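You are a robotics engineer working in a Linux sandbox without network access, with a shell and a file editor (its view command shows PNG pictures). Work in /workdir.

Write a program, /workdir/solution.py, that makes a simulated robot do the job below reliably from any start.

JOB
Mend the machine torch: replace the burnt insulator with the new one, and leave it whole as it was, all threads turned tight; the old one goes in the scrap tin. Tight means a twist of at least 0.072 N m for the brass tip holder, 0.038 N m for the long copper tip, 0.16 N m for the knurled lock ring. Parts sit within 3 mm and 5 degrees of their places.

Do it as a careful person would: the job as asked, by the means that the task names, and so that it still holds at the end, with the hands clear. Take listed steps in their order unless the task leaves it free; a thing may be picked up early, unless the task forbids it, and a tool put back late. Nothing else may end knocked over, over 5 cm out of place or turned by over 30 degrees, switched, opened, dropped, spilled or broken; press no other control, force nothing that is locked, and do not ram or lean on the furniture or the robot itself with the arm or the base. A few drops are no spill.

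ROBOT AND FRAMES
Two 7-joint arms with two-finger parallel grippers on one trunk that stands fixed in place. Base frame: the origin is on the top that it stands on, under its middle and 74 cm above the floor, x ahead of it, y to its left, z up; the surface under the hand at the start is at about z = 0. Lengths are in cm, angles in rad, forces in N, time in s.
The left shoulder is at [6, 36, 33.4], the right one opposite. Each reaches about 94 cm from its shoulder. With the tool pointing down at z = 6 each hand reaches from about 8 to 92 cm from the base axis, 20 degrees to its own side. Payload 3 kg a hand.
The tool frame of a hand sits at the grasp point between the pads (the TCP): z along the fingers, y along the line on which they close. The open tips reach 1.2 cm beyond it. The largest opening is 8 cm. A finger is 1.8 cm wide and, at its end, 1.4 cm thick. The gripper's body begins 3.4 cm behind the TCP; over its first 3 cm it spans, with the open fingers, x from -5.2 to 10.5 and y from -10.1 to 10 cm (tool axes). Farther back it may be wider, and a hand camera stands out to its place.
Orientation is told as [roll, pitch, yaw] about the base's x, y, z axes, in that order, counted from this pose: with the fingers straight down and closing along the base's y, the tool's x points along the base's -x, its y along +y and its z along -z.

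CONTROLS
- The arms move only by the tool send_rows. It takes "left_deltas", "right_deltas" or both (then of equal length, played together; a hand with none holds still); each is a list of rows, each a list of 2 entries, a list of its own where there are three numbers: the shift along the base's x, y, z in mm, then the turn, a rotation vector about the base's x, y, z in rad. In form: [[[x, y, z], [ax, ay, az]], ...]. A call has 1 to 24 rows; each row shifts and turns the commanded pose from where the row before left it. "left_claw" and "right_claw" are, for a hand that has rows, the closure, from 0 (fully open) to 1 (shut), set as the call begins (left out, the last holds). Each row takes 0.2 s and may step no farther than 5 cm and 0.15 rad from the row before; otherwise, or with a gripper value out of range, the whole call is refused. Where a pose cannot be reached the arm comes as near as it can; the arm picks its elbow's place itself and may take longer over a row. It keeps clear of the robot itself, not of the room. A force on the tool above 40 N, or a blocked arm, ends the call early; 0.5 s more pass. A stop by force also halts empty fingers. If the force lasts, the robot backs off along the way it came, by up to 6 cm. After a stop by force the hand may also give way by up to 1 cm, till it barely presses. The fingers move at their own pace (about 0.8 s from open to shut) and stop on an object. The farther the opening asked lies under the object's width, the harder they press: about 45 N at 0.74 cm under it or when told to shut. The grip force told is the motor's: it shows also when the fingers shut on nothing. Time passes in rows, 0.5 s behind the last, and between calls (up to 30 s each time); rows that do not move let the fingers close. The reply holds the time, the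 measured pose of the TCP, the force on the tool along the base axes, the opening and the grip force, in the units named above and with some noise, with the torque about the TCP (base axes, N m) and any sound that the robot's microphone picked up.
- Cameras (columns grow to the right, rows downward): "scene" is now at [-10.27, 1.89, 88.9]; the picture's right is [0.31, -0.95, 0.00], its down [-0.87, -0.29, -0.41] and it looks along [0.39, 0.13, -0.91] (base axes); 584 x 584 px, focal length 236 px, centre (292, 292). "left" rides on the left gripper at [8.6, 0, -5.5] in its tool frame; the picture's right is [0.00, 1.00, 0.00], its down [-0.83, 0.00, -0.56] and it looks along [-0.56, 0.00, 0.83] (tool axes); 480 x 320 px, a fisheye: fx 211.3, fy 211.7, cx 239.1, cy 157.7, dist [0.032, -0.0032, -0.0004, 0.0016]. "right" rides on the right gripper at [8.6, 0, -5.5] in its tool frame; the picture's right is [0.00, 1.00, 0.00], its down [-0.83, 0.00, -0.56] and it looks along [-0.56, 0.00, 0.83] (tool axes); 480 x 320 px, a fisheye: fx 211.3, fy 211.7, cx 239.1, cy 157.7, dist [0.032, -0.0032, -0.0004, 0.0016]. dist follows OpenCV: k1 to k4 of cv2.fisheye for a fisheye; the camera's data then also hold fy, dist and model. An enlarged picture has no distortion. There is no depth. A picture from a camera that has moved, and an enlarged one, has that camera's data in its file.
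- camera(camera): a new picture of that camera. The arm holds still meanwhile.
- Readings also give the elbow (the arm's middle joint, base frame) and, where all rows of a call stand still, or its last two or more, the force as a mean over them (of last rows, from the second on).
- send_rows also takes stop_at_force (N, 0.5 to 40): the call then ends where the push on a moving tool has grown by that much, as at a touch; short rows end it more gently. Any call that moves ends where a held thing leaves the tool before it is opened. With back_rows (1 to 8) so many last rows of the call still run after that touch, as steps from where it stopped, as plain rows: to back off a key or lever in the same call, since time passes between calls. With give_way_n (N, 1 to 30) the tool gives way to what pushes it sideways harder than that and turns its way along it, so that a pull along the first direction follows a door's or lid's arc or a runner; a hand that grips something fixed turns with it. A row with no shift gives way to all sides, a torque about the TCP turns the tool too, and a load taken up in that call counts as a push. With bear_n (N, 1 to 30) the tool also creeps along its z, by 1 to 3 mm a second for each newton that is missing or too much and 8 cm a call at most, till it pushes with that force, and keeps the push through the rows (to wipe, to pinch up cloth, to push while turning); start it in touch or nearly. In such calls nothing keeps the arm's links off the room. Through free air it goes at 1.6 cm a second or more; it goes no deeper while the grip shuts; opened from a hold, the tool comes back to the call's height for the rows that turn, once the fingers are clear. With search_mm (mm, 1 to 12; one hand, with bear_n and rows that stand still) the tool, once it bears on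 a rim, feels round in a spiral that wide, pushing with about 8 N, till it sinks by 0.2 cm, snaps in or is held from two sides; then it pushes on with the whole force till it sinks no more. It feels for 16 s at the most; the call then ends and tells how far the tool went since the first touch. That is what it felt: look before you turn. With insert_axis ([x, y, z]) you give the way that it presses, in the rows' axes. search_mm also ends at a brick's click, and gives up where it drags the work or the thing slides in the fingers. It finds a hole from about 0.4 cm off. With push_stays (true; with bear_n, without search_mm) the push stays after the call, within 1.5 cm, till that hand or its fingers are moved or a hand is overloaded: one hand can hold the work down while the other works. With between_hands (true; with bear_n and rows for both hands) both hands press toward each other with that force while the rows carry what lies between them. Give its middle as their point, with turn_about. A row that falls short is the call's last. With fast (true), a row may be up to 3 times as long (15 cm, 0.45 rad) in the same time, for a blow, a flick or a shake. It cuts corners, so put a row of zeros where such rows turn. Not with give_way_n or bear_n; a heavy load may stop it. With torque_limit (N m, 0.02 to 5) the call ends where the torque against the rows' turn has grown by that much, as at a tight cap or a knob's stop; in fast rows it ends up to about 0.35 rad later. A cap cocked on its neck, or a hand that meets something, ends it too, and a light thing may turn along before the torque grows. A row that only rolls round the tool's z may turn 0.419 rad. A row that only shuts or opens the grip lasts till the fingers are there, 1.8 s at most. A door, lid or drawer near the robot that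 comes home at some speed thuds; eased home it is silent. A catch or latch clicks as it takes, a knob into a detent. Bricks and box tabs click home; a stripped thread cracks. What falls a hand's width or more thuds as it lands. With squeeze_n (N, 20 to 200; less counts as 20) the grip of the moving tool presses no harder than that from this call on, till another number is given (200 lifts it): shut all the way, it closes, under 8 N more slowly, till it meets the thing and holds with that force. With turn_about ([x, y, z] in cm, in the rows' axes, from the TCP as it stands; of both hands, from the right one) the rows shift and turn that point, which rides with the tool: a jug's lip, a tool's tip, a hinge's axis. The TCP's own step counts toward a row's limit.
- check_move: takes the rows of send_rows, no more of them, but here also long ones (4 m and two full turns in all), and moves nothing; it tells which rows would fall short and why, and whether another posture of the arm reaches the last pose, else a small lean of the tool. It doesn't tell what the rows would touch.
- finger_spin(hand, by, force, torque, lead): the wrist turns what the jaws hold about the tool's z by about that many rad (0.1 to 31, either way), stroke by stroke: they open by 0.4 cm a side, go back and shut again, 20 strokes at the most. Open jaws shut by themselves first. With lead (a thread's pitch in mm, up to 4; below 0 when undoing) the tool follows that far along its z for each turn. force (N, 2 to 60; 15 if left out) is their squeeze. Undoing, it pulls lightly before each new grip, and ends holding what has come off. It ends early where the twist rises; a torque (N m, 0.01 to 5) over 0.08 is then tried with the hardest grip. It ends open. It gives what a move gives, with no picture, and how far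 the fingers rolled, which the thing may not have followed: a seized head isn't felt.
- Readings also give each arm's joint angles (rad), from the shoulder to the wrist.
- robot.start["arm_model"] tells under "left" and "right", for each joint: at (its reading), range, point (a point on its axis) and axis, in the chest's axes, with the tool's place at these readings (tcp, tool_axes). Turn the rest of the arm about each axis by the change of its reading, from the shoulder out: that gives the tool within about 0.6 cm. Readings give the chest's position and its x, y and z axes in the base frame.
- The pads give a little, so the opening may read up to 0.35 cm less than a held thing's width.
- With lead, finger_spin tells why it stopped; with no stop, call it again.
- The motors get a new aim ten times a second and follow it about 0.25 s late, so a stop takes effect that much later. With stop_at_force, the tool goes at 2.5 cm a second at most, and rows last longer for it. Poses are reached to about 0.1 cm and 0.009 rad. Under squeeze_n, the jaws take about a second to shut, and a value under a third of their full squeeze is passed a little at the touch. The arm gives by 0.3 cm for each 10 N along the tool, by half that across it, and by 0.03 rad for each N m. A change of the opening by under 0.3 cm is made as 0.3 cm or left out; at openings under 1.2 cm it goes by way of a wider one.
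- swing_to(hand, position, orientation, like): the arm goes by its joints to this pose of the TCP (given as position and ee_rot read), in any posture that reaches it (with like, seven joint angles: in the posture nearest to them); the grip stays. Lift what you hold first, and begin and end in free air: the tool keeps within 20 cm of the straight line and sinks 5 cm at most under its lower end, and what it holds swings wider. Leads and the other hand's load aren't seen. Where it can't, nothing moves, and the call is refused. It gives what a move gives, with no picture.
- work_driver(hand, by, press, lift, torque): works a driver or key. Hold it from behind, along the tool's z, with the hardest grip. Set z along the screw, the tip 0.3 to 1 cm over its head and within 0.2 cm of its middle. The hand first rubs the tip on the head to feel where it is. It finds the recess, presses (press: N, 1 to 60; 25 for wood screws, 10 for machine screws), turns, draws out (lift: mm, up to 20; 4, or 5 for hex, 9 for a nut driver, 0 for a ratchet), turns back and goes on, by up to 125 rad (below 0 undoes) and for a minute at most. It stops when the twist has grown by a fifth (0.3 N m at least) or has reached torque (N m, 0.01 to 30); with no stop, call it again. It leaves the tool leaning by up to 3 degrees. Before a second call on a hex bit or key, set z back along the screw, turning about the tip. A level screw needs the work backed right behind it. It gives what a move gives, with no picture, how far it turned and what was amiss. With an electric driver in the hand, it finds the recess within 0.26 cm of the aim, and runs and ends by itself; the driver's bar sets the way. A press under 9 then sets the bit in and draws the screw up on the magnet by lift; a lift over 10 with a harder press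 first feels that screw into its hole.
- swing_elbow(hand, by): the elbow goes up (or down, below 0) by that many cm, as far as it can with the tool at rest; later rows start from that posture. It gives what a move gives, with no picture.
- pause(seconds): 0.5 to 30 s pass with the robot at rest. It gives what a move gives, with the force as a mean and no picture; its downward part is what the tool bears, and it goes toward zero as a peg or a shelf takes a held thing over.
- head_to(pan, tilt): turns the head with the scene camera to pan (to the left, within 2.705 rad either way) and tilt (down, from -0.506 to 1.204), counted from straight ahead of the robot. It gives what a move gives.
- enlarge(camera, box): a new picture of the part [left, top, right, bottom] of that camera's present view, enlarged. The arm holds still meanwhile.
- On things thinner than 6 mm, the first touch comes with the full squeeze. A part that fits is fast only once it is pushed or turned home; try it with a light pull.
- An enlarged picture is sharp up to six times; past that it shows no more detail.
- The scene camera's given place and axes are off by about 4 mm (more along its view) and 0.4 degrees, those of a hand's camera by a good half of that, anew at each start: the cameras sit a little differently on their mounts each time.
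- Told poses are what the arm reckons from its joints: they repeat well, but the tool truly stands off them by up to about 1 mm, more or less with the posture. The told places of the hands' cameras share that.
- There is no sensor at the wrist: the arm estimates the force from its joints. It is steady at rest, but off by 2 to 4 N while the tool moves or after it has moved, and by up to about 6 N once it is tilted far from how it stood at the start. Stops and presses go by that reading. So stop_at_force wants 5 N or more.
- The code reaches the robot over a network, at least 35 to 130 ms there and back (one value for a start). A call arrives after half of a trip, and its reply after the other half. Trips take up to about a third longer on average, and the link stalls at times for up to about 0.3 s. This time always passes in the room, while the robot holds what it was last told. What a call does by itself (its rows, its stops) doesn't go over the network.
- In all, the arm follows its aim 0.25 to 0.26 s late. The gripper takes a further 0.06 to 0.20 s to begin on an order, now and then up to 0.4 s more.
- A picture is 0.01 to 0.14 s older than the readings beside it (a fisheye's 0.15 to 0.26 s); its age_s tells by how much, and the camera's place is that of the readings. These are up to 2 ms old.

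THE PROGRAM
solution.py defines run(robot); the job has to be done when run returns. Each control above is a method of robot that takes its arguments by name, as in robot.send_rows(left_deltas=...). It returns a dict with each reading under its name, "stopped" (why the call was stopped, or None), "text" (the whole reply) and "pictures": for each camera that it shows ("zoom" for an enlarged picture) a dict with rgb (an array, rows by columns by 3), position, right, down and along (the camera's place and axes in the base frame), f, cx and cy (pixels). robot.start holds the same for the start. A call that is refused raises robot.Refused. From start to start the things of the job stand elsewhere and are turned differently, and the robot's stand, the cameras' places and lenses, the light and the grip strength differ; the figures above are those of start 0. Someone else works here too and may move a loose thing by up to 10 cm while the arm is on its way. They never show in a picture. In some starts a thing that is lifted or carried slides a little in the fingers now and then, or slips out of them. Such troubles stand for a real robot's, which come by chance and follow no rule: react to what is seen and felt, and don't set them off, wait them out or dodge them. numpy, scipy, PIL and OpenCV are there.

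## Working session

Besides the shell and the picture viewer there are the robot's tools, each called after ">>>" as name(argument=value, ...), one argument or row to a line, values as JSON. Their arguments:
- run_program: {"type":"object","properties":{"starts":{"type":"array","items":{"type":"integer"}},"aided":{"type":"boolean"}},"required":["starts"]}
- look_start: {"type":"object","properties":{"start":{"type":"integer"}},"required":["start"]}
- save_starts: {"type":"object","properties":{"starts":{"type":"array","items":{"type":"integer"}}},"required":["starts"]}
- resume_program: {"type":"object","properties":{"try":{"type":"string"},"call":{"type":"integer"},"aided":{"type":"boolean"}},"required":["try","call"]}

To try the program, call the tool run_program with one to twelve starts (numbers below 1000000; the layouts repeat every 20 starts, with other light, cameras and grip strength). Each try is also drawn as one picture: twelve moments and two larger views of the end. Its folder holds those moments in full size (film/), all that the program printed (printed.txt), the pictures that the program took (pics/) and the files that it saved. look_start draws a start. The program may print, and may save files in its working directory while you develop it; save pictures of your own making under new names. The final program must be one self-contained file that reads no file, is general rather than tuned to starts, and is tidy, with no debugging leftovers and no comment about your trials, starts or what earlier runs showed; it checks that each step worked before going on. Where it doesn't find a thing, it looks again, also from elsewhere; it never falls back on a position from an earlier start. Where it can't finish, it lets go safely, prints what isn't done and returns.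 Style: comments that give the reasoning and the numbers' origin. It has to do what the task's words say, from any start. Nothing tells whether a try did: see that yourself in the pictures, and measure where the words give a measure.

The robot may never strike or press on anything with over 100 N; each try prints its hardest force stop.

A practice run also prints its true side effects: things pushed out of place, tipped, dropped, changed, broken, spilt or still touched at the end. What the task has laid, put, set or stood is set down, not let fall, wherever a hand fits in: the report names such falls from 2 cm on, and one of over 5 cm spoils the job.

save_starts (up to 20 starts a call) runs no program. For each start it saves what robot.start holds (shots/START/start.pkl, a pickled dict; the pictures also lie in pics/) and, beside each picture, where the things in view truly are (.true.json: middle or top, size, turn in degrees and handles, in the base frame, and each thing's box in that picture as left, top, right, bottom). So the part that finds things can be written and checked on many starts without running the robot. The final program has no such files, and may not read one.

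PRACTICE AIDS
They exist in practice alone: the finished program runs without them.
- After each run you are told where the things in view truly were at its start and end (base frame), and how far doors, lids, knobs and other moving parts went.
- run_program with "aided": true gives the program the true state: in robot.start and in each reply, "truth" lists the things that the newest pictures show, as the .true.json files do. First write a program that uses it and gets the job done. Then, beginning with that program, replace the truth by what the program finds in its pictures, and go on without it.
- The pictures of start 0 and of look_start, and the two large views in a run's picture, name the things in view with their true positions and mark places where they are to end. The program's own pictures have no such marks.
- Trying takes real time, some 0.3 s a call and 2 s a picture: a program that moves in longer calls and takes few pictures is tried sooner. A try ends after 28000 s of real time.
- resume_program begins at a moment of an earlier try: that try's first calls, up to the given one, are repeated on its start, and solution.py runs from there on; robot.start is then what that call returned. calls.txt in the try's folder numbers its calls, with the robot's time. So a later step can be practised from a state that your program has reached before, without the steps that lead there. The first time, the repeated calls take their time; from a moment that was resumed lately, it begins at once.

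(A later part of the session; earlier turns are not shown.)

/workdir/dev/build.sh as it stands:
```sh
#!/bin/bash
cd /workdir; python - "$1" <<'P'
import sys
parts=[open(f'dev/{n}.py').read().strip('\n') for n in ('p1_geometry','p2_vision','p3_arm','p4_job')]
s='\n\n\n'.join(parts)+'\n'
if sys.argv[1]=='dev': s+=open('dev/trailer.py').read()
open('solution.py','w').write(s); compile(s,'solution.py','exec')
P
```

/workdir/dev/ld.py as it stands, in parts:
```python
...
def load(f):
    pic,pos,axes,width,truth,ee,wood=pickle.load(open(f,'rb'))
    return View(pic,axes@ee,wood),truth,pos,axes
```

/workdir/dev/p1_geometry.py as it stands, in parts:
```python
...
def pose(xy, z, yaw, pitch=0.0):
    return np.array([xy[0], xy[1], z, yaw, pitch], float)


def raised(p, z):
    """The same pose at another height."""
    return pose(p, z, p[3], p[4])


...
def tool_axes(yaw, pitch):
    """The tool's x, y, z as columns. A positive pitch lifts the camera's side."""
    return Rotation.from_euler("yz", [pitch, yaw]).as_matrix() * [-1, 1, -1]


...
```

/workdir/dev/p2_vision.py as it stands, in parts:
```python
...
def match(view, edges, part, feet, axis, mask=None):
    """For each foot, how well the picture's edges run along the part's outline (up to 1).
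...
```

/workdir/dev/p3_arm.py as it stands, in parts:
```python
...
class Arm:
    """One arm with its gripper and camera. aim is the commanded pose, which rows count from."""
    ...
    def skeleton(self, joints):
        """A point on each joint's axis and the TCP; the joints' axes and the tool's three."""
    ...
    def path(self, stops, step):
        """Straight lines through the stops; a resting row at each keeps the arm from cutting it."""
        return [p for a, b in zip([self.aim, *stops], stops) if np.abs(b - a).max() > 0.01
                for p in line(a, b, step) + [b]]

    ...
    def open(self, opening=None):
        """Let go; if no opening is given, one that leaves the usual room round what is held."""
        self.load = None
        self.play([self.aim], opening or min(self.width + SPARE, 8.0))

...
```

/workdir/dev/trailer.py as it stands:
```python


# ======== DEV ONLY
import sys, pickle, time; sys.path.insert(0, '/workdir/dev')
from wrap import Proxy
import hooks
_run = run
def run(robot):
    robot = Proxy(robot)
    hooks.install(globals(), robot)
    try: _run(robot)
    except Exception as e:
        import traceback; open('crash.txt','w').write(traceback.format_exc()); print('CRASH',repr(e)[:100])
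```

```bash
cd /workdir && sed -n 820,899p runs/045_start44/log.txt | cut -c1-360; cat runs/045_start44/printed.txt
```

```text
555 check_ r  every row is in reach 
# WALL [24.0,5.0,36.0,3.6,0.0] [54.0,-42.0,38.0,0.0,0.0] -45.7 -44.0
556 check_ r  every row is in reach 
557 send_r r t883.5 p[24.01,4.97,36.02] e[0.0,-0.002,0.271] F[1.9,2.2,0.8] T[-0.28,0.13,0.04] w3.16 g0.1 E[3,-37,66] Q[0.9,-0.3,0.2,2.3,0.1,1.1,0.8]   
558 send_r r t887.7 p[53.95,-42.03,37.99] e[0.0,0.0,-0.002] F[1.4,1.8,1.3] T[-0.22,0.07,0.09] w3.16 g0.1 E[6,-41,66] Q[0.5,-0.3,-0.6,2.2,-0.2,1.2,0.0]   
# ELBOW r err 0.4 margin 0.5 42
559 check_ l  every row is in reach 
560 check_ l  every row is in reach 
561 send_r l t891.7 p[23.96,-4.08,36.0] e[0.005,0.0,0.002] F[0.4,-0.8,-0.2] T[-0.05,0.13,0.04] w8.0 g0.1 E[-6,32,64] Q[0.2,-0.5,0.8,2.3,0.4,1.2,0.8]   
562 camera l camera=left  
563 enlarg l camera=left box=[337, 55, 418, 136]  
564 enlarg l camera=left box=[256, 71, 343, 158]  
565 enlarg l camera=left box=[275, 15, 355, 95]  
# fit_upright tip [19.2,10.0,0.0] 2.67 A -> (0.06,[19.9,10.57,0.0],[0.0,0.0,1.0])
# fit_anyhow tip [19.2,10.0,0.0] 2.67 -> (0.57,[20.63,10.61,0.85],[-1.0,0.03,-0.0],tip)
# >> lift_elbow
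566 swing_ l t894.8 p[24.01,-4.06,36.02] e[0.003,-0.002,0.002] F[0.1,-0.1,0.6] T[-0.15,0.2,0.22] w8.0 g0.0 E[-2,35,65] Q[0.5,-0.4,0.6,2.4,0.3,1.2,0.9] by=20 left hand out of reach, approached as far as the arm can: row 1 
567 check_ l  every row is in reach 
# >> lift_elbow
568 swing_ l t896.0 p[24.0,-4.07,36.0] e[0.003,0.0,0.002] F[0.4,0.4,0.1] T[-0.1,0.27,0.09] w8.0 g0.0 E[1,37,66] Q[0.7,-0.4,0.4,2.4,0.1,1.1,1.0] by=20 left hand out of reach, approached as far as the arm can: row 1 
569 check_ l  every row is in reach 
570 send_r l t897.7 p[24.0,-16.98,35.96] e[0.005,0.0,0.002] F[0.4,0.6,0.0] T[-0.26,0.2,0.12] w8.0 g0.0 E[9,28,65] Q[0.7,0.0,0.5,2.0,-0.0,1.2,1.3]   
571 camera l camera=left  
572 enlarg l camera=left box=[375, 62, 455, 142]  
573 enlarg l camera=left box=[310, 75, 394, 158]  
574 enlarg l camera=left box=[330, 22, 410, 102]  
# fit_upright tip [19.2,9.6,0.0] 2.67 A -> (0.05,[19.77,10.62,0.0],[0.0,0.0,1.0])
# fit_anyhow tip [19.2,9.6,0.0] 2.67 -> (0.44,[20.61,10.8,0.85],[-1.0,-0.02,-0.0],tip)
575 enlarg l camera=left box=[332, 9, 412, 89]  
# fit_upright tip [16.4,9.6,0.0] 2.67 A -> (0.01,[17.56,11.06,0.0],[0.0,0.0,1.0])
# fit_anyhow tip [16.4,9.6,0.0] 2.67 -> (0.43,[20.6,10.78,0.85],[-1.0,-0.02,-0.0],tip)
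# >> lift_elbow
576 swing_ l t901.8 p[24.01,-16.96,35.97] e[0.003,0.0,0.002] F[0.2,0.6,0.0] T[-0.26,0.18,0.12] w8.0 g0.1 E[9,28,65] Q[0.7,0.0,0.5,2.0,-0.0,1.2,1.3] by=20 left hand out of reach, approached as far as the arm can: row 1 
577 check_ l  every row is in reach 
# >> lift_elbow
578 swing_ l t902.9 p[24.01,-16.96,35.97] e[0.003,0.0,0.002] F[0.1,0.7,0.2] T[-0.26,0.17,0.12] w8.0 g0.1 E[9,28,65] Q[0.7,0.0,0.5,2.0,-0.0,1.2,1.3] by=20 left hand out of reach, approached as far as the arm can: row 1 
579 check_ l  every row is in reach 
580 send_r l t908.5 p[23.96,-5.9,36.01] e[0.0,-0.002,2.952] F[-0.7,0.9,-1.4] T[-0.18,0.09,0.04] w8.0 g0.0 E[3,36,66] Q[0.9,-0.3,0.2,2.3,0.1,1.1,-2.2]   
581 send_r l t909.6 p[23.99,-5.0,36.08] e[0.0,0.0,2.682] F[0.8,0.2,-0.6] T[-0.23,0.24,0.11] w8.0 g0.0 E[3,37,66] Q[0.9,-0.3,0.2,2.3,0.1,1.1,-2.5]   
582 camera l camera=left  
583 enlarg l camera=left box=[70, 87, 158, 176]  
584 enlarg l camera=left box=[102, 14, 215, 127]  
585 enlarg l camera=left box=[144, 88, 224, 168]  
# fit_upright tip [19.2,10.0,0.0] 2.67 A -> (0.04,[19.72,10.88,0.0],[0.0,0.0,1.0])
# fit_anyhow tip [19.2,10.0,0.0] 2.67 -> (0.61,[20.33,11.08,0.85],[-1.0,-0.02,-0.0],tip)
# >> move tip r
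586 check_ l  every row is in reach 
587 send_r l t916.9 p[51.71,38.39,37.91] e[-0.005,0.003,-0.281] F[0.0,0.9,-0.2] T[-0.21,-0.08,0.15] w8.0 g0.0 E[5,36,66] Q[-0.0,-0.3,-0.0,2.3,-0.0,1.2,-0.3]   
588 send_r l t918.1 p[53.95,42.02,38.06] e[-0.005,0.004,-0.003] F[0.1,0.5,-0.2] T[-0.17,0.09,0.06] w8.0 g0.1 E[7,37,66] Q[-0.1,-0.2,-0.0,2.2,-0.0,1.2,-0.1]   
# >> lift_elbow
589 swing_ r t918.9 p[53.94,-42.02,37.99] e[-0.002,0.0,-0.002] F[1.4,1.2,1.4] T[-0.15,0.1,0.04] w3.16 g0.1 E[7,-41,66] Q[0.5,-0.3,-0.6,2.2,-0.2,1.2,0.0] by=20 right hand out of reach, approached as far as the arm can: row 1 
590 check_ r  every row is in reach 
# grips r tip [18.13,11.03,0.85] ((0.00,-0.52)) 0.02 3.35 0 0 -> ([18.13,11.03,1.64,0.02,-0.52])
# >> pick r tip ([18.13,11.03,1.64,0.02,-0.52]) (1.35,1.95)
591 send_r r t920.6 p[53.94,-42.02,37.98] e[-0.002,0.0,-0.002] F[1.3,1.4,1.4] T[-0.16,0.09,0.04] w3.45 g0.0 E[7,-41,66] Q[0.5,-0.3,-0.6,2.2,-0.2,1.2,0.0]   
# ELBOW r err 0.0 margin 2.7 1
# >> lift_elbow
592 swing_ r t921.5 p[53.94,-42.02,37.98] e[-0.002,0.0,-0.002] F[1.4,1.2,1.4] T[-0.14,0.09,0.04] w3.45 g0.1 E[7,-41,66] Q[0.5,-0.3,-0.6,2.2,-0.2,1.2,0.0] by=20 right hand out of reach, approached as far as the arm can: row 1 
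593 check_ r  every row is in reach 
594 send_r r t924.0 p[54.02,-42.19,37.96] e[-0.012,0.002,-0.007] F[3.0,1.7,1.5] T[-0.11,0.28,0.08] w3.45 g0.1 E[7,-47,64] Q[1.0,-0.4,-1.0,2.2,-0.4,1.2,0.2]  the right forearm leant on something, up to 119 N|hardest press of base, trunk or arm so far: 66 N|stops so far: 1|stopped in row 1 (right hand): the arm was blocked (forearm on something outside); the c
595 send_r r t924.8 p[53.94,-42.06,37.96] e[-0.005,0.0,-0.005] F[3.3,1.2,1.5] T[-0.08,0.22,0.1] w3.45 g0.0 E[6,-47,64] Q[1.0,-0.4,-1.0,2.2,-0.4,1.2,0.2]  hardest press of base, trunk or arm so far: 66 N|stops so far: 1 
# ELBOW r err 0.1 margin -3.2 1
# !! pick OutOfReach the right arm does not reach [18. 11.  8.]
# !! move OutOfReach the right arm does not reach [18. 11.  8.]
# !! put_on OutOfReach the right arm does not reach [18. 11.  8.]
# >> recover tip
# >> lift_elbow
596 swing_ r t926.1 p[53.96,-42.05,38.0] e[-0.003,-0.002,0.002] F[2.2,0.9,-0.4] T[-0.17,0.11,0.01] w3.45 g0.0 E[6,-41,66] Q[0.6,-0.3,-0.6,2.2,-0.2,1.2,0.0] by=20 right hand out of reach, approached as far as the arm can: row 1|hardest press of base, trunk or arm so far: 66 N|stops so far: 1 
597 check_ r  every row is in reach 
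598 send_r r t927.2 p[53.97,-41.96,38.01] e[-0.003,-0.002,0.002] F[2.4,0.9,-0.4] T[-0.11,0.1,0.03] w3.45 g0.1 E[6,-41,66] Q[0.6,-0.3,-0.6,2.2,-0.2,1.2,0.0]  hardest press of base, trunk or arm so far: 66 N|stops so far: 1 
# ELBOW r err 0.0 margin 2.6 2
# >> lift_elbow
599 swing_ r t928.1 p[53.97,-41.96,38.01] e[-0.003,-0.002,0.002] F[2.4,0.9,-0.5] T[-0.1,0.09,0.04] w3.45 g0.2 E[6,-41,66] Q[0.6,-0.3,-0.6,2.2,-0.2,1.2,0.0] by=20 right hand out of reach, approached as far as the arm can: row 1|hardest press of base, trunk or arm so far: 66 N|stops so far: 1 
600 check_ r  every row is in reach 
601 send_r r t932.2 p[31.98,8.07,17.52] e[0.004,0.005,1.033] F[1.8,-0.8,-2.3] T[0.09,0.09,-0.03] w3.45 g0.1 E[12,-25,64] Q[1.1,0.1,-0.0,2.3,0.0,0.7,-0.0]  hardest press of base, trunk or arm so far: 66 N|stops so far: 1 
# ELBOW r err 0.4 margin 1.6 16
602 enlarg r camera=right box=[185, 124, 287, 227]  
# level tip [32.01,8.09] -> (9.90,0.09)
603 check_ r  every row is in reach 
604 send_r r t934.8 p[31.98,8.1,17.51] e[0.005,0.002,0.03] F[0.1,0.0,0.5] T[-0.02,-0.01,-0.04] w3.45 g0.0 E[12,-25,64] Q[1.2,0.1,-0.2,2.4,0.0,0.7,1.0]  hardest press of base, trunk or arm so far: 66 N|stops so far: 1 
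Stopped, as the right arm has no free way to [ 54. -42.  38.]. Not done: fit the tip holder, tighten the tip holder, tighten the tip, fit the nozzle, tighten the lock ring, clear the hands.
```

```bash
cd /workdir && sed -n 878,880p runs/045_start44/log.txt; cat dev/wrap.py; grep -l "leant\|blocked" runs/04*/log.txt runs/03*/log.txt 2>/dev/null
```

```text
593 check_ r  every row is in reach 
594 send_r r t924.0 p[54.02,-42.19,37.96] e[-0.012,0.002,-0.007] F[3.0,1.7,1.5] T[-0.11,0.28,0.08] w3.45 g0.1 E[7,-47,64] Q[1.0,-0.4,-1.0,2.2,-0.4,1.2,0.2]  the right forearm leant on something, up to 119 N|hardest press of base, trunk or arm so far: 66 N|stops so far: 1|stopped in row 1 (right hand): the arm was blocked (forearm on something outside); the commanded pose is now the measured one 
595 send_r r t924.8 p[53.94,-42.06,37.96] e[-0.005,0.0,-0.005] F[3.3,1.2,1.5] T[-0.08,0.22,0.1] w3.45 g0.0 E[6,-47,64] Q[1.0,-0.4,-1.0,2.2,-0.4,1.2,0.2]  hardest press of base, trunk or arm so far: 66 N|stops so far: 1 
import pickle, time, numpy as np
SKIP=('left_','right_','chest','head','time_s','left joints','right joints','taken')
SHORT={'new insulator':'new','gas diffuser':'dif','long copper nozzle':'noz','brass tip holder':'hol','long copper tip':'tip','knurled lock ring':'ring','burnt insulator':'old','scrap tin':'tin','torch leaflet':'leaf','mug':'mug'}
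class Proxy:
    def __init__(s,robot,n=0):
        s._r=robot; s.start=robot.start; s.Refused=robot.Refused; s.n=n; s.f=open('log.txt','w'); s.truth={}; s._truth(robot.start)
    def _truth(s,r):
        out=[]
        for t in r.get('truth') or []:
            if 'centre' in t:
                k=SHORT.get(t['name'],t['name']); o=s.truth.get(k)
                if o is None or (o['centre'],o['yaw'],o['tilt'])!=(t['centre'],t['yaw'],t['tilt']): out.append(f"{k}{t['centre']} y{t['yaw']:.0f} t{t['tilt']}")
                s.truth[k]=t
        return ' '.join(out).replace(', ',',')
    def note(s,*a): print('#',*a,file=s.f,flush=True)
    def __getattr__(s,name):
        def call(**kw):
            r=getattr(s._r,name)(**kw); s.n+=1
            h='left' if 'left_deltas' in kw or kw.get('hand')=='left' or kw.get('camera')=='left' else 'right'
            o={k:(round(v,2) if isinstance(v,float) else v) for k,v in kw.items() if not k.endswith(('_deltas','_claw')) and k not in('hand','like')}
            line=f"{s.n} {name[:6]} {h[0]}"
            if h+'_position' in r and name not in('camera','enlarge','check_move'):
                f=lambda k:str(r[h+k]).replace(', ',',')
                line+=f" t{r['time_s']} p{f('_position')} e{f('_ee_rot')} F{f('_contact_force')} T{f('_torque')} w{r[h+'_width']} g{r[h+'_finger_force']} E{[round(v) for v in r[h+'_elbow']]} Q{[round(v,1) for v in r[h+'_joint angles']]}".replace(', ',',')
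            ex=[l[:160] for l in r['text'].split('\n') if not l.startswith(SKIP) and name!='enlarge']
            print(line,' '.join(f'{k}={v}' for k,v in o.items()),'|'.join(ex),s._truth(r),file=s.f,flush=True)
            return r
        return call
runs/045_start44/log.txt
```

```bash
cd /workdir && cat dev/sum.py; cat dev/tweak.py; ls -la runs/045_start44 | grep -v pkl; ls runs | wc -l
```

```text
import re,sys,glob,numpy as np
# one-line health summary per run + anomalies
for run in sorted(glob.glob(f'/workdir/runs/{sys.argv[1]}*'),key=lambda s:int(s.split('start')[1])):
    L=open(run+'/log.txt').read().split('\n'); odd=[]; ey=[]; ax=''; ins=[]; lv=[]; fits=[]; tr={}; last=''; picks=[]; loc=[]
    for i,l in enumerate(L):
        for m in re.finditer(r'(\w+)\[([-\d.]+),([-\d.]+),([-\d.]+)\] y(-?\d+) t(\d+)',l): tr[m[1]]=[float(v) for v in m.groups()[1:]]
        m=re.search(r'^\d+ \w+ r .*E\[([^]]*)\]',l)
        if m: ey.append(float(m[1].split(',')[1]))
        if l.startswith('# AXIS') and not ax and 'noz' in tr:
            v=re.findall(r'\[([^]]*)\]',l); ax=str((10*(np.array(v[1].split(),float)-tr['noz'][:2])).round(1))
        m=re.match(r'# feel_to [\d.]+ 14 -> (.*)',l)
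        if m: ins.append(m[1][0])
        m=re.match(r'# level .* -> \((.*)',l)
        if m: lv.append(m[1][:4])
        m=re.match(r'# fit_upright .* -> \(([-\d.]+),',l)
        if m: fits.append(float(m[1]))
        m=re.match(r'# locate .*,([\d.]+)\)$',l)
        if m: loc.append(float(m[1]))
        if l.startswith('# !!') and l.split()[3:]!=last: odd.append(f'L{i} '+l[5:110]); last=l.split()[3:]
        l=l.split('stops so far')[0]
        if not l.startswith('#'):
            last=''
            if 'check_' not in l and re.search('out of reach|leant|blocked|thud|crack|left the tool|passed its limit|slid|sound',l): odd.append(l.split()[0]+' '+re.sub(r'^.*Q\[[^]]*\] *','',l)[:130])
    cnt=lambda k:sum(l.startswith('# >> '+k) for l in L)
    print(run.split('/')[-1],'axis',ax,'Ey',min(ey),'ins',' '.join(ins),'lv',' '.join(lv),'fit',min(fits or [0]),'loc',min(loc or [0]),'picks',cnt('pick'),'srch',cnt('search'),'untw',cnt('untwist'))
    for o in odd[:8]: print('    ',o)
# practice only: made-up slips to exercise the recovery code
import numpy as np
MODE=dict(slip=0.5, nozzle=0.0, absent=0.0)
def install(G, robot):
    Job, Arm = G['Job'], G['Arm']
    rng=np.random.default_rng(int(np.sum(robot.start['pictures']['left']['rgb'].astype(np.int64))))
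    st=dict(left=None)
    absent=rng.random()<MODE['absent']
    insist=Job.insist
    def ins(self,step,subject):
        st['left']=None
        if isinstance(subject,G['Part']):
            if absent and subject in self.on_torch:
                robot.note('ABSENT search',subject.name,[round(float(s[0]),2) for s in self.sightings(subject)])
            if rng.random()<(MODE['nozzle'] if subject.name=='nozzle' else MODE['slip']): st['left']=int(rng.integers(3,22))
        r=insist(self,step,subject)
        if absent and isinstance(subject,G['Part']) and subject not in self.on_torch and not r:
            robot.note('ABSENT sits',subject.name); self.sits(subject,subject.seat,0.8)
        return r
    Job.insist=ins
    play=Arm.play
    def pl(self,poses,opening=None,**o):
        if self.load and st['left'] is not None and not o:
            if st['left']>=len(poses): st['left']-=len(poses)
            else:
                k=st['left']; st['left']=None
                if k>1: play(self,poses[:k-1])
                part=self.load; self.load=None
                robot.note('SLIP',part.name,self.aim.round(1))
                play(self,poses[max(k-1,0):k+3],self.width+0.5)
                self.load=part; self.shut()
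                return play(self,poses[k+3:])
        return play(self,poses,opening,**o)
    Arm.play=pl
total 76444
drwxr-xr-x  4 agent agent    4096 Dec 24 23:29 .
drwxr-xr-x 82 agent agent    4096 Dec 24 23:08 ..
-rw-r--r--  1 agent agent   13648 Jan  1  1970 calls.txt
drwxr-xr-x  2 agent agent    4096 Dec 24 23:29 film
-rw-r--r--  1 agent agent 1176050 Jan  1  1970 film.png
-rw-r--r--  1 agent agent   92652 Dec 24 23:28 log.txt
drwxr-xr-x  2 agent agent   12288 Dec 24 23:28 pics
-rw-r--r--  1 agent agent     190 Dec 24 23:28 printed.txt
-rw-r--r--  1 agent agent   72486 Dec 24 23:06 solution.py
80
```

```bash
cd /workdir && grep -H "ELBOW" runs/04*/log.txt | awk '$5>1.5' | sed 's/runs\///; s/\/log.txt//' | head -60; cat dev/ld.py; python - <<'E'
import pickle,numpy as np
s=pickle.load(open('/workdir/shots/4/start.pkl','rb'))
print(np.round(s['arm_model']['right']['range'],2).tolist())
E
```

```text
040_start80:# ELBOW l err 1.7 margin inf 1
040_start80:# ELBOW l err 1.6 margin inf 1
040_start81:# ELBOW l err 15.8 margin inf 15
040_start81:# ELBOW l err 12.7 margin inf 15
040_start81:# ELBOW l err 8.4 margin inf 1
040_start83:# ELBOW l err 12.9 margin inf 15
040_start83:# ELBOW l err 12.1 margin inf 15
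040_start84:# ELBOW r err 1.9 margin 28.5 17
040_start84:# ELBOW r err 1.6 margin 5.1 21
040_start86:# ELBOW l err 2.8 margin inf 5
040_start86:# ELBOW l err 2.2 margin inf 4
040_start86:# ELBOW l err 3.2 margin inf 5
040_start86:# ELBOW l err 3.5 margin inf 5
040_start86:# ELBOW l err 2.0 margin inf 4
040_start86:# ELBOW l err 6.0 margin inf 4
040_start86:# ELBOW l err 3.3 margin inf 5
040_start86:# ELBOW l err 1.9 margin inf 4
040_start86:# ELBOW l err 6.7 margin inf 4
040_start86:# ELBOW l err 6.0 margin inf 4
040_start86:# ELBOW l err 3.1 margin inf 5
040_start86:# ELBOW l err 2.4 margin inf 4
040_start86:# ELBOW l err 2.1 margin inf 4
040_start86:# ELBOW l err 2.8 margin inf 5
040_start86:# ELBOW l err 1.8 margin inf 4
040_start86:# ELBOW l err 2.8 margin inf 5
040_start86:# ELBOW l err 2.0 margin inf 4
040_start86:# ELBOW l err 6.2 margin inf 4
040_start86:# ELBOW l err 1.9 margin inf 4
040_start86:# ELBOW l err 3.0 margin inf 5
040_start86:# ELBOW l err 6.1 margin inf 4
040_start86:# ELBOW l err 1.6 margin inf 4
040_start86:# ELBOW l err 3.1 margin inf 5
040_start86:# ELBOW l err 5.1 margin inf 1
040_start86:# ELBOW l err 4.8 margin inf 1
040_start86:# ELBOW l err 2.2 margin inf 1
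040_start86:# ELBOW l err 1.9 margin inf 1
040_start86:# ELBOW l err 2.3 margin inf 1
040_start86:# ELBOW l err 2.0 margin inf 1
040_start86:# ELBOW l err 2.7 margin inf 1
040_start87:# ELBOW l err 11.8 margin inf 15
040_start87:# ELBOW l err 1.7 margin inf 1
040_start87:# ELBOW l err 8.2 margin inf 1
040_start88:# ELBOW r err 20.9 margin 11.3 18
040_start89:# ELBOW l err 11.3 margin inf 15
040_start89:# ELBOW l err 1.7 margin inf 16
040_start89:# ELBOW l err 11.8 margin inf 15
041_start84:# ELBOW r err 1.7 margin 8.3 11
041_start84:# ELBOW r err 2.2 margin 25.3 7
041_start84:# ELBOW r err 1.7 margin 8.3 19
042_start33:# ELBOW l err 1.7 margin inf 19
042_start33:# ELBOW l err 7.5 margin inf 31
042_start33:# ELBOW l err 1.6 margin inf 10
042_start33:# ELBOW l err 17.7 margin inf 4
042_start33:# ELBOW l err 3.0 margin inf 26
042_start33:# ELBOW l err 8.5 margin inf 31
042_start33:# ELBOW l err 20.7 margin inf 9
042_start33:# ELBOW l err 5.4 margin inf 23
042_start33:# ELBOW l err 22.0 margin inf 42
042_start33:# ELBOW l err 33.6 margin inf 15
042_start33:# ELBOW l err 2.3 margin inf 16
# load the current sources as a module namespace + helper to load pkl views
import pickle,glob,numpy as np
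G={}
exec('\n\n'.join(open(f'/workdir/dev/{n}.py').read() for n in ('p1_geometry','p2_vision','p3_arm','p4_job')),G)
globals().update({k:v for k,v in G.items() if not k.startswith('__')})
def load(f):
    pic,pos,axes,width,truth,ee,wood=pickle.load(open(f,'rb'))
    return View(pic,axes@ee,wood),truth,pos,axes
[[-2.86, 2.86], [-1.73, 1.73], [-2.86, 2.86], [0.1, 3.04], [-2.86, 2.86], [-0.58, 3.12], [-3.65, 2.08]]
```

```bash
cd /workdir && for r in 040_start88 040_start81 040_start83 040_start89; do echo == $r; grep -n -B4 "ELBOW . err \(1[0-9]\|2[0-9]\)\." runs/$r/log.txt | cut -c1-190 | sed 's/F\[[^]]*\] T\[[^]]*\]//' ; done; echo; grep -H "ELBOW r" runs/04*/log.txt | awk '$5>2.5' | sed 's/runs\///; s/\/log.txt//'
```

```text
== 040_start88
342-256 send_r r t537.3 p[33.4,-19.02,4.35] e[0.0,-0.002,2.126]  w1.84 g19.0 E[20,-33,63] Q[0.1,0.2,0.3,2.9,-0.7,0.1,-1.0] stop_at_force=12  new[33.4,-19
343-# feel_to 4.40 12 -> True
344-257 check_ r  every row is in reach new[33.4,-19.0,3.4] y86 t0
345-258 send_r r t542.1 p[31.9,7.97,13.83] e[0.002,0.0,1.037]  w1.84 g19.6 E[21,-28,61] Q[0.1,0.4,0.9,2.3,-0.5,0.6,0.3]   new[31.9,8.0,12.9] y24 t0
346:# ELBOW r err 20.9 margin 11.3 18
== 040_start81
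515-382 send_r l t765.8 p[31.8,-11.92,6.43] e[0.003,0.876,2.705]  w3.71 g18.9 E[0,11,53] Q[2.1,0.8,-0.9,2.2,-2.2,0.2,0.0]   ring[32.0,-12.0,6.2] y-61 t0
516-383 send_r l t770.7 p[31.9,-12.26,6.42] e[0.0,0.873,-1.478]  w4.9 g0.1 E[10,6,44] Q[1.6,1.0,-0.6,1.4,0.1,1.7,-0.5]   
517-384 send_r l t772.1 p[31.96,-12.24,6.41] e[0.002,0.875,-1.476]  w3.83 g18.8 E[10,6,44] Q[1.6,1.0,-0.6,1.4,0.1,1.7,-0.5] squeeze_n=20  
518-385 send_r l t776.2 p[31.75,-11.89,6.37] e[0.004,0.878,2.708]  w3.83 g18.6 E[8,14,57] Q[1.7,0.5,-0.5,2.3,-2.1,0.4,-0.3]   ring[32.0,-12.0,6.1] y179 t0
519:# ELBOW l err 15.8 margin inf 15
--
537-403 send_r l t836.1 p[31.76,-11.89,6.04] e[0.005,0.878,2.711]  w3.85 g18.7 E[-1,10,52] Q[2.1,0.8,-0.9,2.2,-2.2,0.2,0.0]   ring[32.0,-12.0,5.8] y178 t0
538-404 send_r l t840.9 p[31.92,-12.25,6.1] e[-0.003,0.876,-1.482]  w4.95 g0.0 E[10,6,44] Q[1.6,1.0,-0.5,1.4,0.1,1.7,-0.5]   
539-405 send_r l t842.2 p[31.97,-12.23,6.08] e[-0.003,0.876,-1.482]  w3.83 g18.9 E[10,6,44] Q[1.6,1.0,-0.5,1.4,0.1,1.7,-0.5] squeeze_n=20  
540-406 send_r l t846.3 p[31.77,-11.88,6.03] e[0.005,0.879,2.709]  w3.83 g18.8 E[7,13,57] Q[1.7,0.5,-0.5,2.3,-2.1,0.4,-0.3]   ring[32.0,-12.0,5.8] y58 t0
541:# ELBOW l err 12.7 margin inf 15
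== 040_start83
611-446 send_r l t921.4 p[31.77,-11.91,6.22] e[0.005,0.873,2.71]  w3.78 g17.9 E[0,10,53] Q[2.1,0.8,-0.9,2.2,-2.2,0.2,0.0]   ring[32.0,-12.0,6.0] y-175 t0
612-447 send_r l t926.0 p[31.99,-12.3,6.19] e[0.006,0.876,-1.473]  w4.89 g0.1 E[10,5,44] Q[1.6,1.0,-0.5,1.4,0.1,1.7,-0.5]   
613-448 send_r l t927.5 p[32.04,-12.28,6.23] e[0.006,0.876,-1.475]  w3.86 g18.7 E[10,5,44] Q[1.6,1.0,-0.5,1.4,0.1,1.7,-0.5] squeeze_n=20  ring[32.0,-12.0,6.
614-449 send_r l t931.6 p[31.74,-11.92,6.15] e[-0.002,0.874,2.705]  w3.86 g19.0 E[8,13,57] Q[1.7,0.5,-0.5,2.3,-2.1,0.4,-0.3]   ring[32.0,-12.0,5.9] y64 t0
615:# ELBOW l err 12.9 margin inf 15
--
630-464 send_r l t980.3 p[31.73,-11.91,5.86] e[0.007,0.869,2.712]  w3.82 g19.0 E[0,10,53] Q[2.0,0.8,-0.9,2.2,-2.2,0.2,0.0]   ring[32.0,-12.0,5.7] y-178 t0
631-465 send_r l t984.5 p[32.07,-12.27,5.89] e[0.007,0.869,-1.47]  w4.91 g0.0 E[10,6,44] Q[1.6,1.0,-0.5,1.4,0.1,1.6,-0.5]   
632-466 send_r l t985.7 p[32.06,-12.27,5.9] e[0.005,0.871,-1.47]  w3.84 g18.9 E[10,6,44] Q[1.6,1.0,-0.5,1.4,0.1,1.6,-0.5] squeeze_n=20  
633-467 send_r l t989.9 p[31.78,-11.93,5.82] e[0.002,0.876,2.707]  w3.84 g18.7 E[8,13,57] Q[1.7,0.5,-0.5,2.2,-2.1,0.4,-0.3]   ring[32.0,-12.0,5.6] y61 t0
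634:# ELBOW l err 12.1 margin inf 15
== 040_start89
562-415 send_r l t834.0 p[31.73,-1.91,6.29] e[0.002,0.871,2.81]  w3.82 g20.0 E[0,13,56] Q[2.1,0.6,-1.0,2.5,-2.3,0.3,0.2]   ring[32.0,-2.0,6.1] y62 t0
563-416 send_r l t838.5 p[31.93,-2.23,6.23] e[0.0,0.867,-1.374]  w4.92 g0.1 E[9,8,50] Q[1.6,0.8,-0.6,1.8,0.1,1.4,-0.5]   
564-417 send_r l t839.9 p[32.04,-2.25,6.29] e[-0.005,0.869,-1.375]  w3.74 g18.9 E[9,8,50] Q[1.6,0.8,-0.6,1.8,0.1,1.5,-0.5] squeeze_n=20  
565-418 send_r l t844.0 p[31.72,-1.9,6.24] e[0.003,0.871,2.813]  w3.72 g18.9 E[8,17,60] Q[1.7,0.4,-0.6,2.5,-2.2,0.5,-0.1]   ring[32.0,-2.0,6.0] y-58 t0
566:# ELBOW l err 11.3 margin inf 15
--
591-442 send_r l t922.1 p[31.72,-1.9,5.8] e[0.002,0.871,2.806]  w3.79 g19.4 E[0,13,56] Q[2.1,0.6,-1.0,2.4,-2.3,0.3,0.2]   ring[32.0,-2.0,5.6] y59 t0
592-443 send_r l t926.6 p[32.01,-2.29,5.82] e[-0.006,0.868,-1.377]  w4.87 g0.1 E[9,8,50] Q[1.6,0.8,-0.6,1.8,0.1,1.4,-0.5]   
593-444 send_r l t928.0 p[32.05,-2.27,5.82] e[-0.006,0.868,-1.377]  w3.77 g19.5 E[9,8,50] Q[1.6,0.8,-0.6,1.8,0.1,1.4,-0.5] squeeze_n=20  
594-445 send_r l t932.1 p[31.7,-1.89,5.75] e[-0.002,0.867,2.806]  w3.77 g20.1 E[8,16,59] Q[1.7,0.4,-0.6,2.5,-2.2,0.5,-0.1]   ring[32.0,-2.0,5.6] y-61 t0
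595:# ELBOW l err 11.8 margin inf 15

040_start88:# ELBOW r err 20.9 margin 11.3 18
042_start4:# ELBOW r err 3.1 margin 7.3 11
042_start4:# ELBOW r err 2.7 margin 24.2 9
042_start4:# ELBOW r err 10.2 margin 6.5 24
042_start8:# ELBOW r err 15.6 margin 14.8 12
042_start8:# ELBOW r err 7.7 margin 2.5 11
042_start8:# ELBOW r err 4.2 margin 9.7 4
045_start44:# ELBOW r err 6.9 margin 16.2 12
045_start44:# ELBOW r err 2.6 margin 5.9 15
```

```bash
cd /workdir && cat dev/exp.sh; cat > /tmp/p594.py <<'E'
import sys,pickle; sys.path.insert(0,'/workdir/dev')
from ld import *
class R: pass
r=R(); r.start=pickle.load(open('/workdir/shots/4/start.pkl','rb'))
arm=Arm(r,'right')
def joints_along(arm,poses,q):
    joints=np.array(q,float); out=[]
    for p in poses:
        for share in (0.5,1,1):
            points,axes=arm.skeleton(joints)
            miss=np.r_[p[:3]-points[7],Rotation.from_matrix(tool_axes(*p[3:])@axes[7:]).as_rotvec()]
            J=np.c_[np.cross(axes[:7],points[7]-points[:7]),axes[:7]].T
            joints+=share*np.linalg.pinv(J)@miss
        out.append(np.r_[joints,points[3]])
    return np.array(out)
if __name__=='__main__':
    a=pose([54,-42],38,0); g=pose([18.13,11.03],8,0.02,-0.52)
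    arm.aim=a
    np.set_printoptions(precision=2,suppress=True,linewidth=150)
    P=arm.path([a,raised(g,11),g],4.0)
    print(np.c_[joints_along(arm,P,[0.5,-0.3,-0.6,2.2,-0.2,1.2,0.0]),np.array(P)])
E
python /tmp/p594.py
```

```text
#!/bin/bash
# exp.sh FILE: solution.py = the program's classes + FILE's run (practice only)
cd /workdir; dev/build.sh; cat $1 dev/trailer.py >> solution.py
[[  0.52  -0.35  -0.54   2.31  -0.2    1.11   0.09   4.28 -41.88  65.48  52.01 -39.05  36.5    0.    -0.03]
 [  0.52  -0.42  -0.49   2.42  -0.23   1.05   0.18   2.46 -42.49  65.21  50.01 -36.11  35.     0.    -0.06]
 [  0.53  -0.48  -0.43   2.52  -0.25   0.98   0.26   0.92 -42.95  64.9   48.02 -33.16  33.5    0.    -0.09]
 [  0.54  -0.52  -0.37   2.62  -0.26   0.92   0.34  -0.3  -43.25  64.61  46.03 -30.22  32.     0.    -0.12]
 [  0.55  -0.55  -0.31   2.7   -0.27   0.85   0.43  -1.2  -43.4   64.38  44.04 -27.27  30.5    0.01  -0.14]
 [  0.57  -0.57  -0.25   2.77  -0.27   0.78   0.52  -1.75 -43.36  64.26  42.04 -24.32  29.     0.01  -0.17]
 [  0.59  -0.58  -0.18   2.83  -0.28   0.71   0.62  -1.94 -43.1   64.27  40.05 -21.38  27.5    0.01  -0.2 ]
 [  0.62  -0.57  -0.1    2.88  -0.28   0.65   0.73  -1.76 -42.52  64.44  38.06 -18.43  26.     0.01  -0.23]
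 [  0.64  -0.54  -0.01   2.91  -0.29   0.58   0.84  -1.26 -41.54  64.75  36.06 -15.48  24.5    0.01  -0.26]
 [  0.65  -0.49   0.09   2.92  -0.31   0.51   0.97  -0.51 -40.1   65.14  34.07 -12.54  23.     0.01  -0.29]
 [  0.65  -0.43   0.2    2.91  -0.34   0.45   1.12   0.38 -38.21  65.49  32.08  -9.59  21.5    0.01  -0.32]
 [  0.61  -0.36   0.33   2.89  -0.41   0.41   1.29   1.39 -36.    65.73  30.09  -6.65  20.     0.01  -0.35]
 [  0.55  -0.28   0.48   2.84  -0.52   0.39   1.48   2.63 -33.66  65.8   28.09  -3.7   18.5    0.01  -0.38]
 [  0.48  -0.18   0.62   2.78  -0.68   0.41   1.7    4.43 -31.41  65.69  26.1   -0.75  17.     0.02  -0.4 ]
 [  0.44  -0.07   0.73   2.69  -0.86   0.47   1.94   7.23 -29.32  65.34  24.11   2.19  15.5    0.02  -0.43]
 [  0.47   0.08   0.79   2.59  -1.03   0.58   2.13  10.69 -27.12  64.47  22.12   5.14  14.     0.02  -0.46]
 [  0.54   0.22   0.79   2.49  -1.14   0.7    2.27  13.71 -24.52  62.98  20.12   8.08  12.5    0.02  -0.49]
 [  0.63   0.35   0.78   2.39  -1.21   0.81   2.37  15.76 -21.62  61.05  18.13  11.03  11.     0.02  -0.52]
 [  0.63   0.35   0.78   2.39  -1.21   0.81   2.37  15.75 -21.64  61.06  18.13  11.03  11.     0.02  -0.52]
 [  0.67   0.44   0.73   2.37  -1.31   0.83   2.44  17.5  -19.78  59.31  18.13  11.03   8.     0.02  -0.52]
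 [  0.67   0.44   0.73   2.37  -1.31   0.83   2.44  17.5  -19.79  59.32  18.13  11.03   8.     0.02  -0.52]]
```

```bash
cd /workdir; cp -r dev/p?_*.py /tmp/ ; for r in runs/04[0245]_*; do n=${r##*start}; m=$(grep -m1 -A3 ">> feel_axis" $r/log.txt | grep -m1 -o "^[0-9]* [a-z_]* [lr]" | awk '{print $3}'); t=$(grep -m1 AXIS $r/log.txt | grep -o "\[[^]]*\]" | head -1); echo "$((n%20)) $m $t"; done | sort -n | awk '!s[$1]++'
```

```text
0 l [31.85 -1.99]
1 l [ 31.89 -12.1 ]
2 l [26.92 -7.01]
3 l [ 31.95 -11.99]
4 r [31.87  8.08]
5 l [26.96 -6.98]
6 l [ 26.92 -11.96]
7 l [31.96 -1.99]
8 r [31.89  8.06]
9 l [31.9  -2.02]
10 l [31.78 -2.04]
11 l [31.93 -2.02]
12 l [27.01 -2.01]
13 l [31.9  -7.08]
14 l [31.85 -7.08]
15 l [26.91 -7.01]
16 l [ 31.92 -12.03]
17 l [ 32.   -11.96]
18 l [26.88  3.  ]
19 l [26.85  3.02]
```

```bash
cd /workdir && cat > /tmp/dur.py <<'E'
# ELBOW notes carry no durations; list right-arm calls whose third joint jumped although the hand hardly moved
import re,glob,numpy as np
for run in sorted(glob.glob('/workdir/runs/04*')):
    prev={}
    for l in open(run+'/log.txt'):
        m=re.match(r'(\d+) (\w+) ([lr]) t([\d.]+) p\[([^]]*)\] e\[([^]]*)\].*E\[([^]]*)\] Q\[([^]]*)\]',l)
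        if not m: continue
        v=[np.array(m[k].split(','),float) for k in (5,6,7,8)]
        if m[2]=='send_r' and m[3] in prev:
            p=prev[m[3]]
            if np.linalg.norm(v[0]-p[0])<6 and np.abs(v[1]-p[1]).max()<.3 and np.linalg.norm(v[2]-p[2])>6 and m[3]=='r':
                print(run[-11:],m[1],m[3],p[0],v[0],p[2],v[2],p[3],v[3])
        prev[m[3]]=v
E
python /tmp/dur.py | cut -c1-230 | head -20
```

```text
040_start84 131 r [31.99 -6.04 11.84] [32.08 -6.01  5.91] [ 12. -30.  65.] [ 17. -26.  62.] [ 0.6  0.   0.2  2.7 -0.   0.4  0.4] [ 0.6  0.2  0.2  2.7 -0.2  0.2  0.5]
040_start84 133 r [32.08 -6.01  5.9 ] [32.01 -5.97 11.07] [ 17. -26.  62.] [ 12. -29.  65.] [ 0.6  0.2  0.2  2.7 -0.2  0.2  0.5] [ 0.6  0.   0.3  2.7 -0.   0.4  0.4]
040_start84 347 r [18.1  10.99  7.55] [18.03 11.06  1.69] [  3. -16.  59.] [ -1. -12.  55.] [ 1.9  0.4 -0.4  2.3  2.6  0.1 -2.3] [ 2.   0.6 -0.5  2.3  2.6  0.2 -2.2]
040_start84 452 r [16.88 10.73  7.51] [16.9  10.83  1.65] [ -2. -15.  57.] [ -4. -11.  52.] [-0.9 -0.6  2.3  2.7 -0.3 -0.4  0.9] [-1.  -0.8  2.4  2.6 -0.3 -0.5  1. ]
040_start88 211 r [31.99 -6.03  1.47] [31.96 -6.09  6.67] [ 22. -25.  59.] [ 18. -28.  63.] [ 0.5  0.4  0.2  2.6 -0.6  0.1  0.6] [ 0.3  0.2  0.5  2.7 -0.4  0.3  0.4]
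040_start88 298 r [31.98 -6.08  6.71] [32.01 -6.05  1.51] [ 18. -28.  63.] [ 22. -24.  59.] [ 0.4  0.2  0.4  2.7 -0.3  0.2  0.4] [ 0.6  0.4  0.1  2.7 -0.5  0.1  0.5]
041_start84 131 r [32.01 -5.98 11.8 ] [32.08 -5.97  5.96] [ 12. -29.  65.] [ 17. -26.  62.] [ 0.5  0.   0.3  2.7 -0.   0.4  0.4] [ 0.6  0.2  0.2  2.7 -0.2  0.2  0.6]
041_start84 133 r [32.08 -5.97  5.96] [32.06 -6.01 11.09] [ 17. -26.  62.] [ 12. -29.  65.] [ 0.6  0.2  0.2  2.7 -0.2  0.2  0.6] [ 0.5  0.   0.3  2.7 -0.   0.4  0.4]
/042_start4 699 r [32.12 -6.08 11.12] [32.05 -6.08  5.92] [ 12. -29.  65.] [ 17. -26.  62.] [ 0.6  0.   0.2  2.7 -0.   0.4  0.4] [ 0.7  0.2  0.2  2.7 -0.2  0.2  0.5]
/042_start8 495 r [ 44.76 -11.75   4.83] [ 44.81 -11.81   1.62] [ 28. -41.  57.] [ 32. -48.  49.] [-0.5  0.6  0.9  2.5 -2.3  0.5  2. ] [-0.7  0.9  1.   2.5 -2.3  0.7  1.9]
/042_start8 598 r [32.97 -7.35  7.58] [32.96 -7.36  1.65] [ 27. -41.  58.] [ 32. -39.  52.] [-0.6  0.6  1.2  2.8  0.4 -0.1 -1.7] [-0.4  0.8  1.   2.8  0.4 -0.3 -1.8]
044_start24 212 r [21.02 -2.04  1.5 ] [21.01 -2.08  6.7 ] [ 16. -20.  60.] [ 14. -26.  63.] [ 1.   0.4  0.1  2.7 -0.5  0.1  1.3] [ 0.7  0.2  0.4  2.8 -0.3  0.2  1.1]
044_start24 293 r [21.1  -2.1   6.71] [21.1  -2.11  1.56] [ 14. -26.  63.] [ 16. -20.  60.] [ 0.7  0.2  0.4  2.8 -0.3  0.2  1.1] [ 0.9  0.4  0.1  2.7 -0.5  0.1  1.3]
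044_start28 245 r [32.03 -6.02  1.6 ] [31.97 -6.07  6.72] [ 18. -21.  60.] [ 14. -25.  63.] [ 0.9  0.4 -0.   2.7  0.2  0.1  0. ] [ 1.   0.2 -0.1  2.7  0.1  0.2  0.1]
044_start28 523 r [32.03 -5.94  7.78] [32.03 -5.97  1.79] [ 15. -27.  63.] [ 19. -22.  60.] [ 0.7  0.2  0.1  2.7 -0.1  0.3 -3.2] [ 0.8  0.4  0.   2.7 -0.2  0.1 -3.1]
044_start28 619 r [32.13 -6.02 11.05] [32.16 -6.04  5.89] [ 13. -29.  65.] [ 18. -27.  62.] [ 0.4  0.   0.4  2.7 -0.   0.4  0.4] [ 0.5  0.2  0.3  2.7 -0.3  0.2  0.6]
045_start44 403 r [20.94 -0.93  6.62] [20.95 -0.95  1.47] [ 12. -24.  63.] [ 15. -19.  60.] [ 1.   0.2  0.2  2.8 -0.1  0.2  1.5] [ 1.1  0.4  0.   2.7 -0.3  0.1  1.6]
045_start44 441 r [23.59 -2.46 12.97] [23.59 -2.45  7.51] [ 10. -26.  64.] [  9. -19.  61.] [ 1.7  0.1 -0.8  2.5  0.6  1.  -2.7] [ 1.7  0.3 -0.7  2.5  0.8  0.9 -2.9]
045_start44 442 r [23.59 -2.45  7.51] [23.61 -2.45  1.64] [  9. -19.  61.] [  9. -14.  57.] [ 1.7  0.3 -0.7  2.5  0.8  0.9 -2.9] [ 1.6  0.5 -0.6  2.4  0.9  0.9 -3.1]
045_start44 519 r [24.85 -7.89 12.06] [23.74 -6.45  7.56] [  8. -33.  66.] [ 11. -27.  64.] [ 1.  -0.1 -0.   2.9 -0.   0.4 -2.3] [ 1.1  0.1 -0.   2.9  0.   0.2 -2.4]
```

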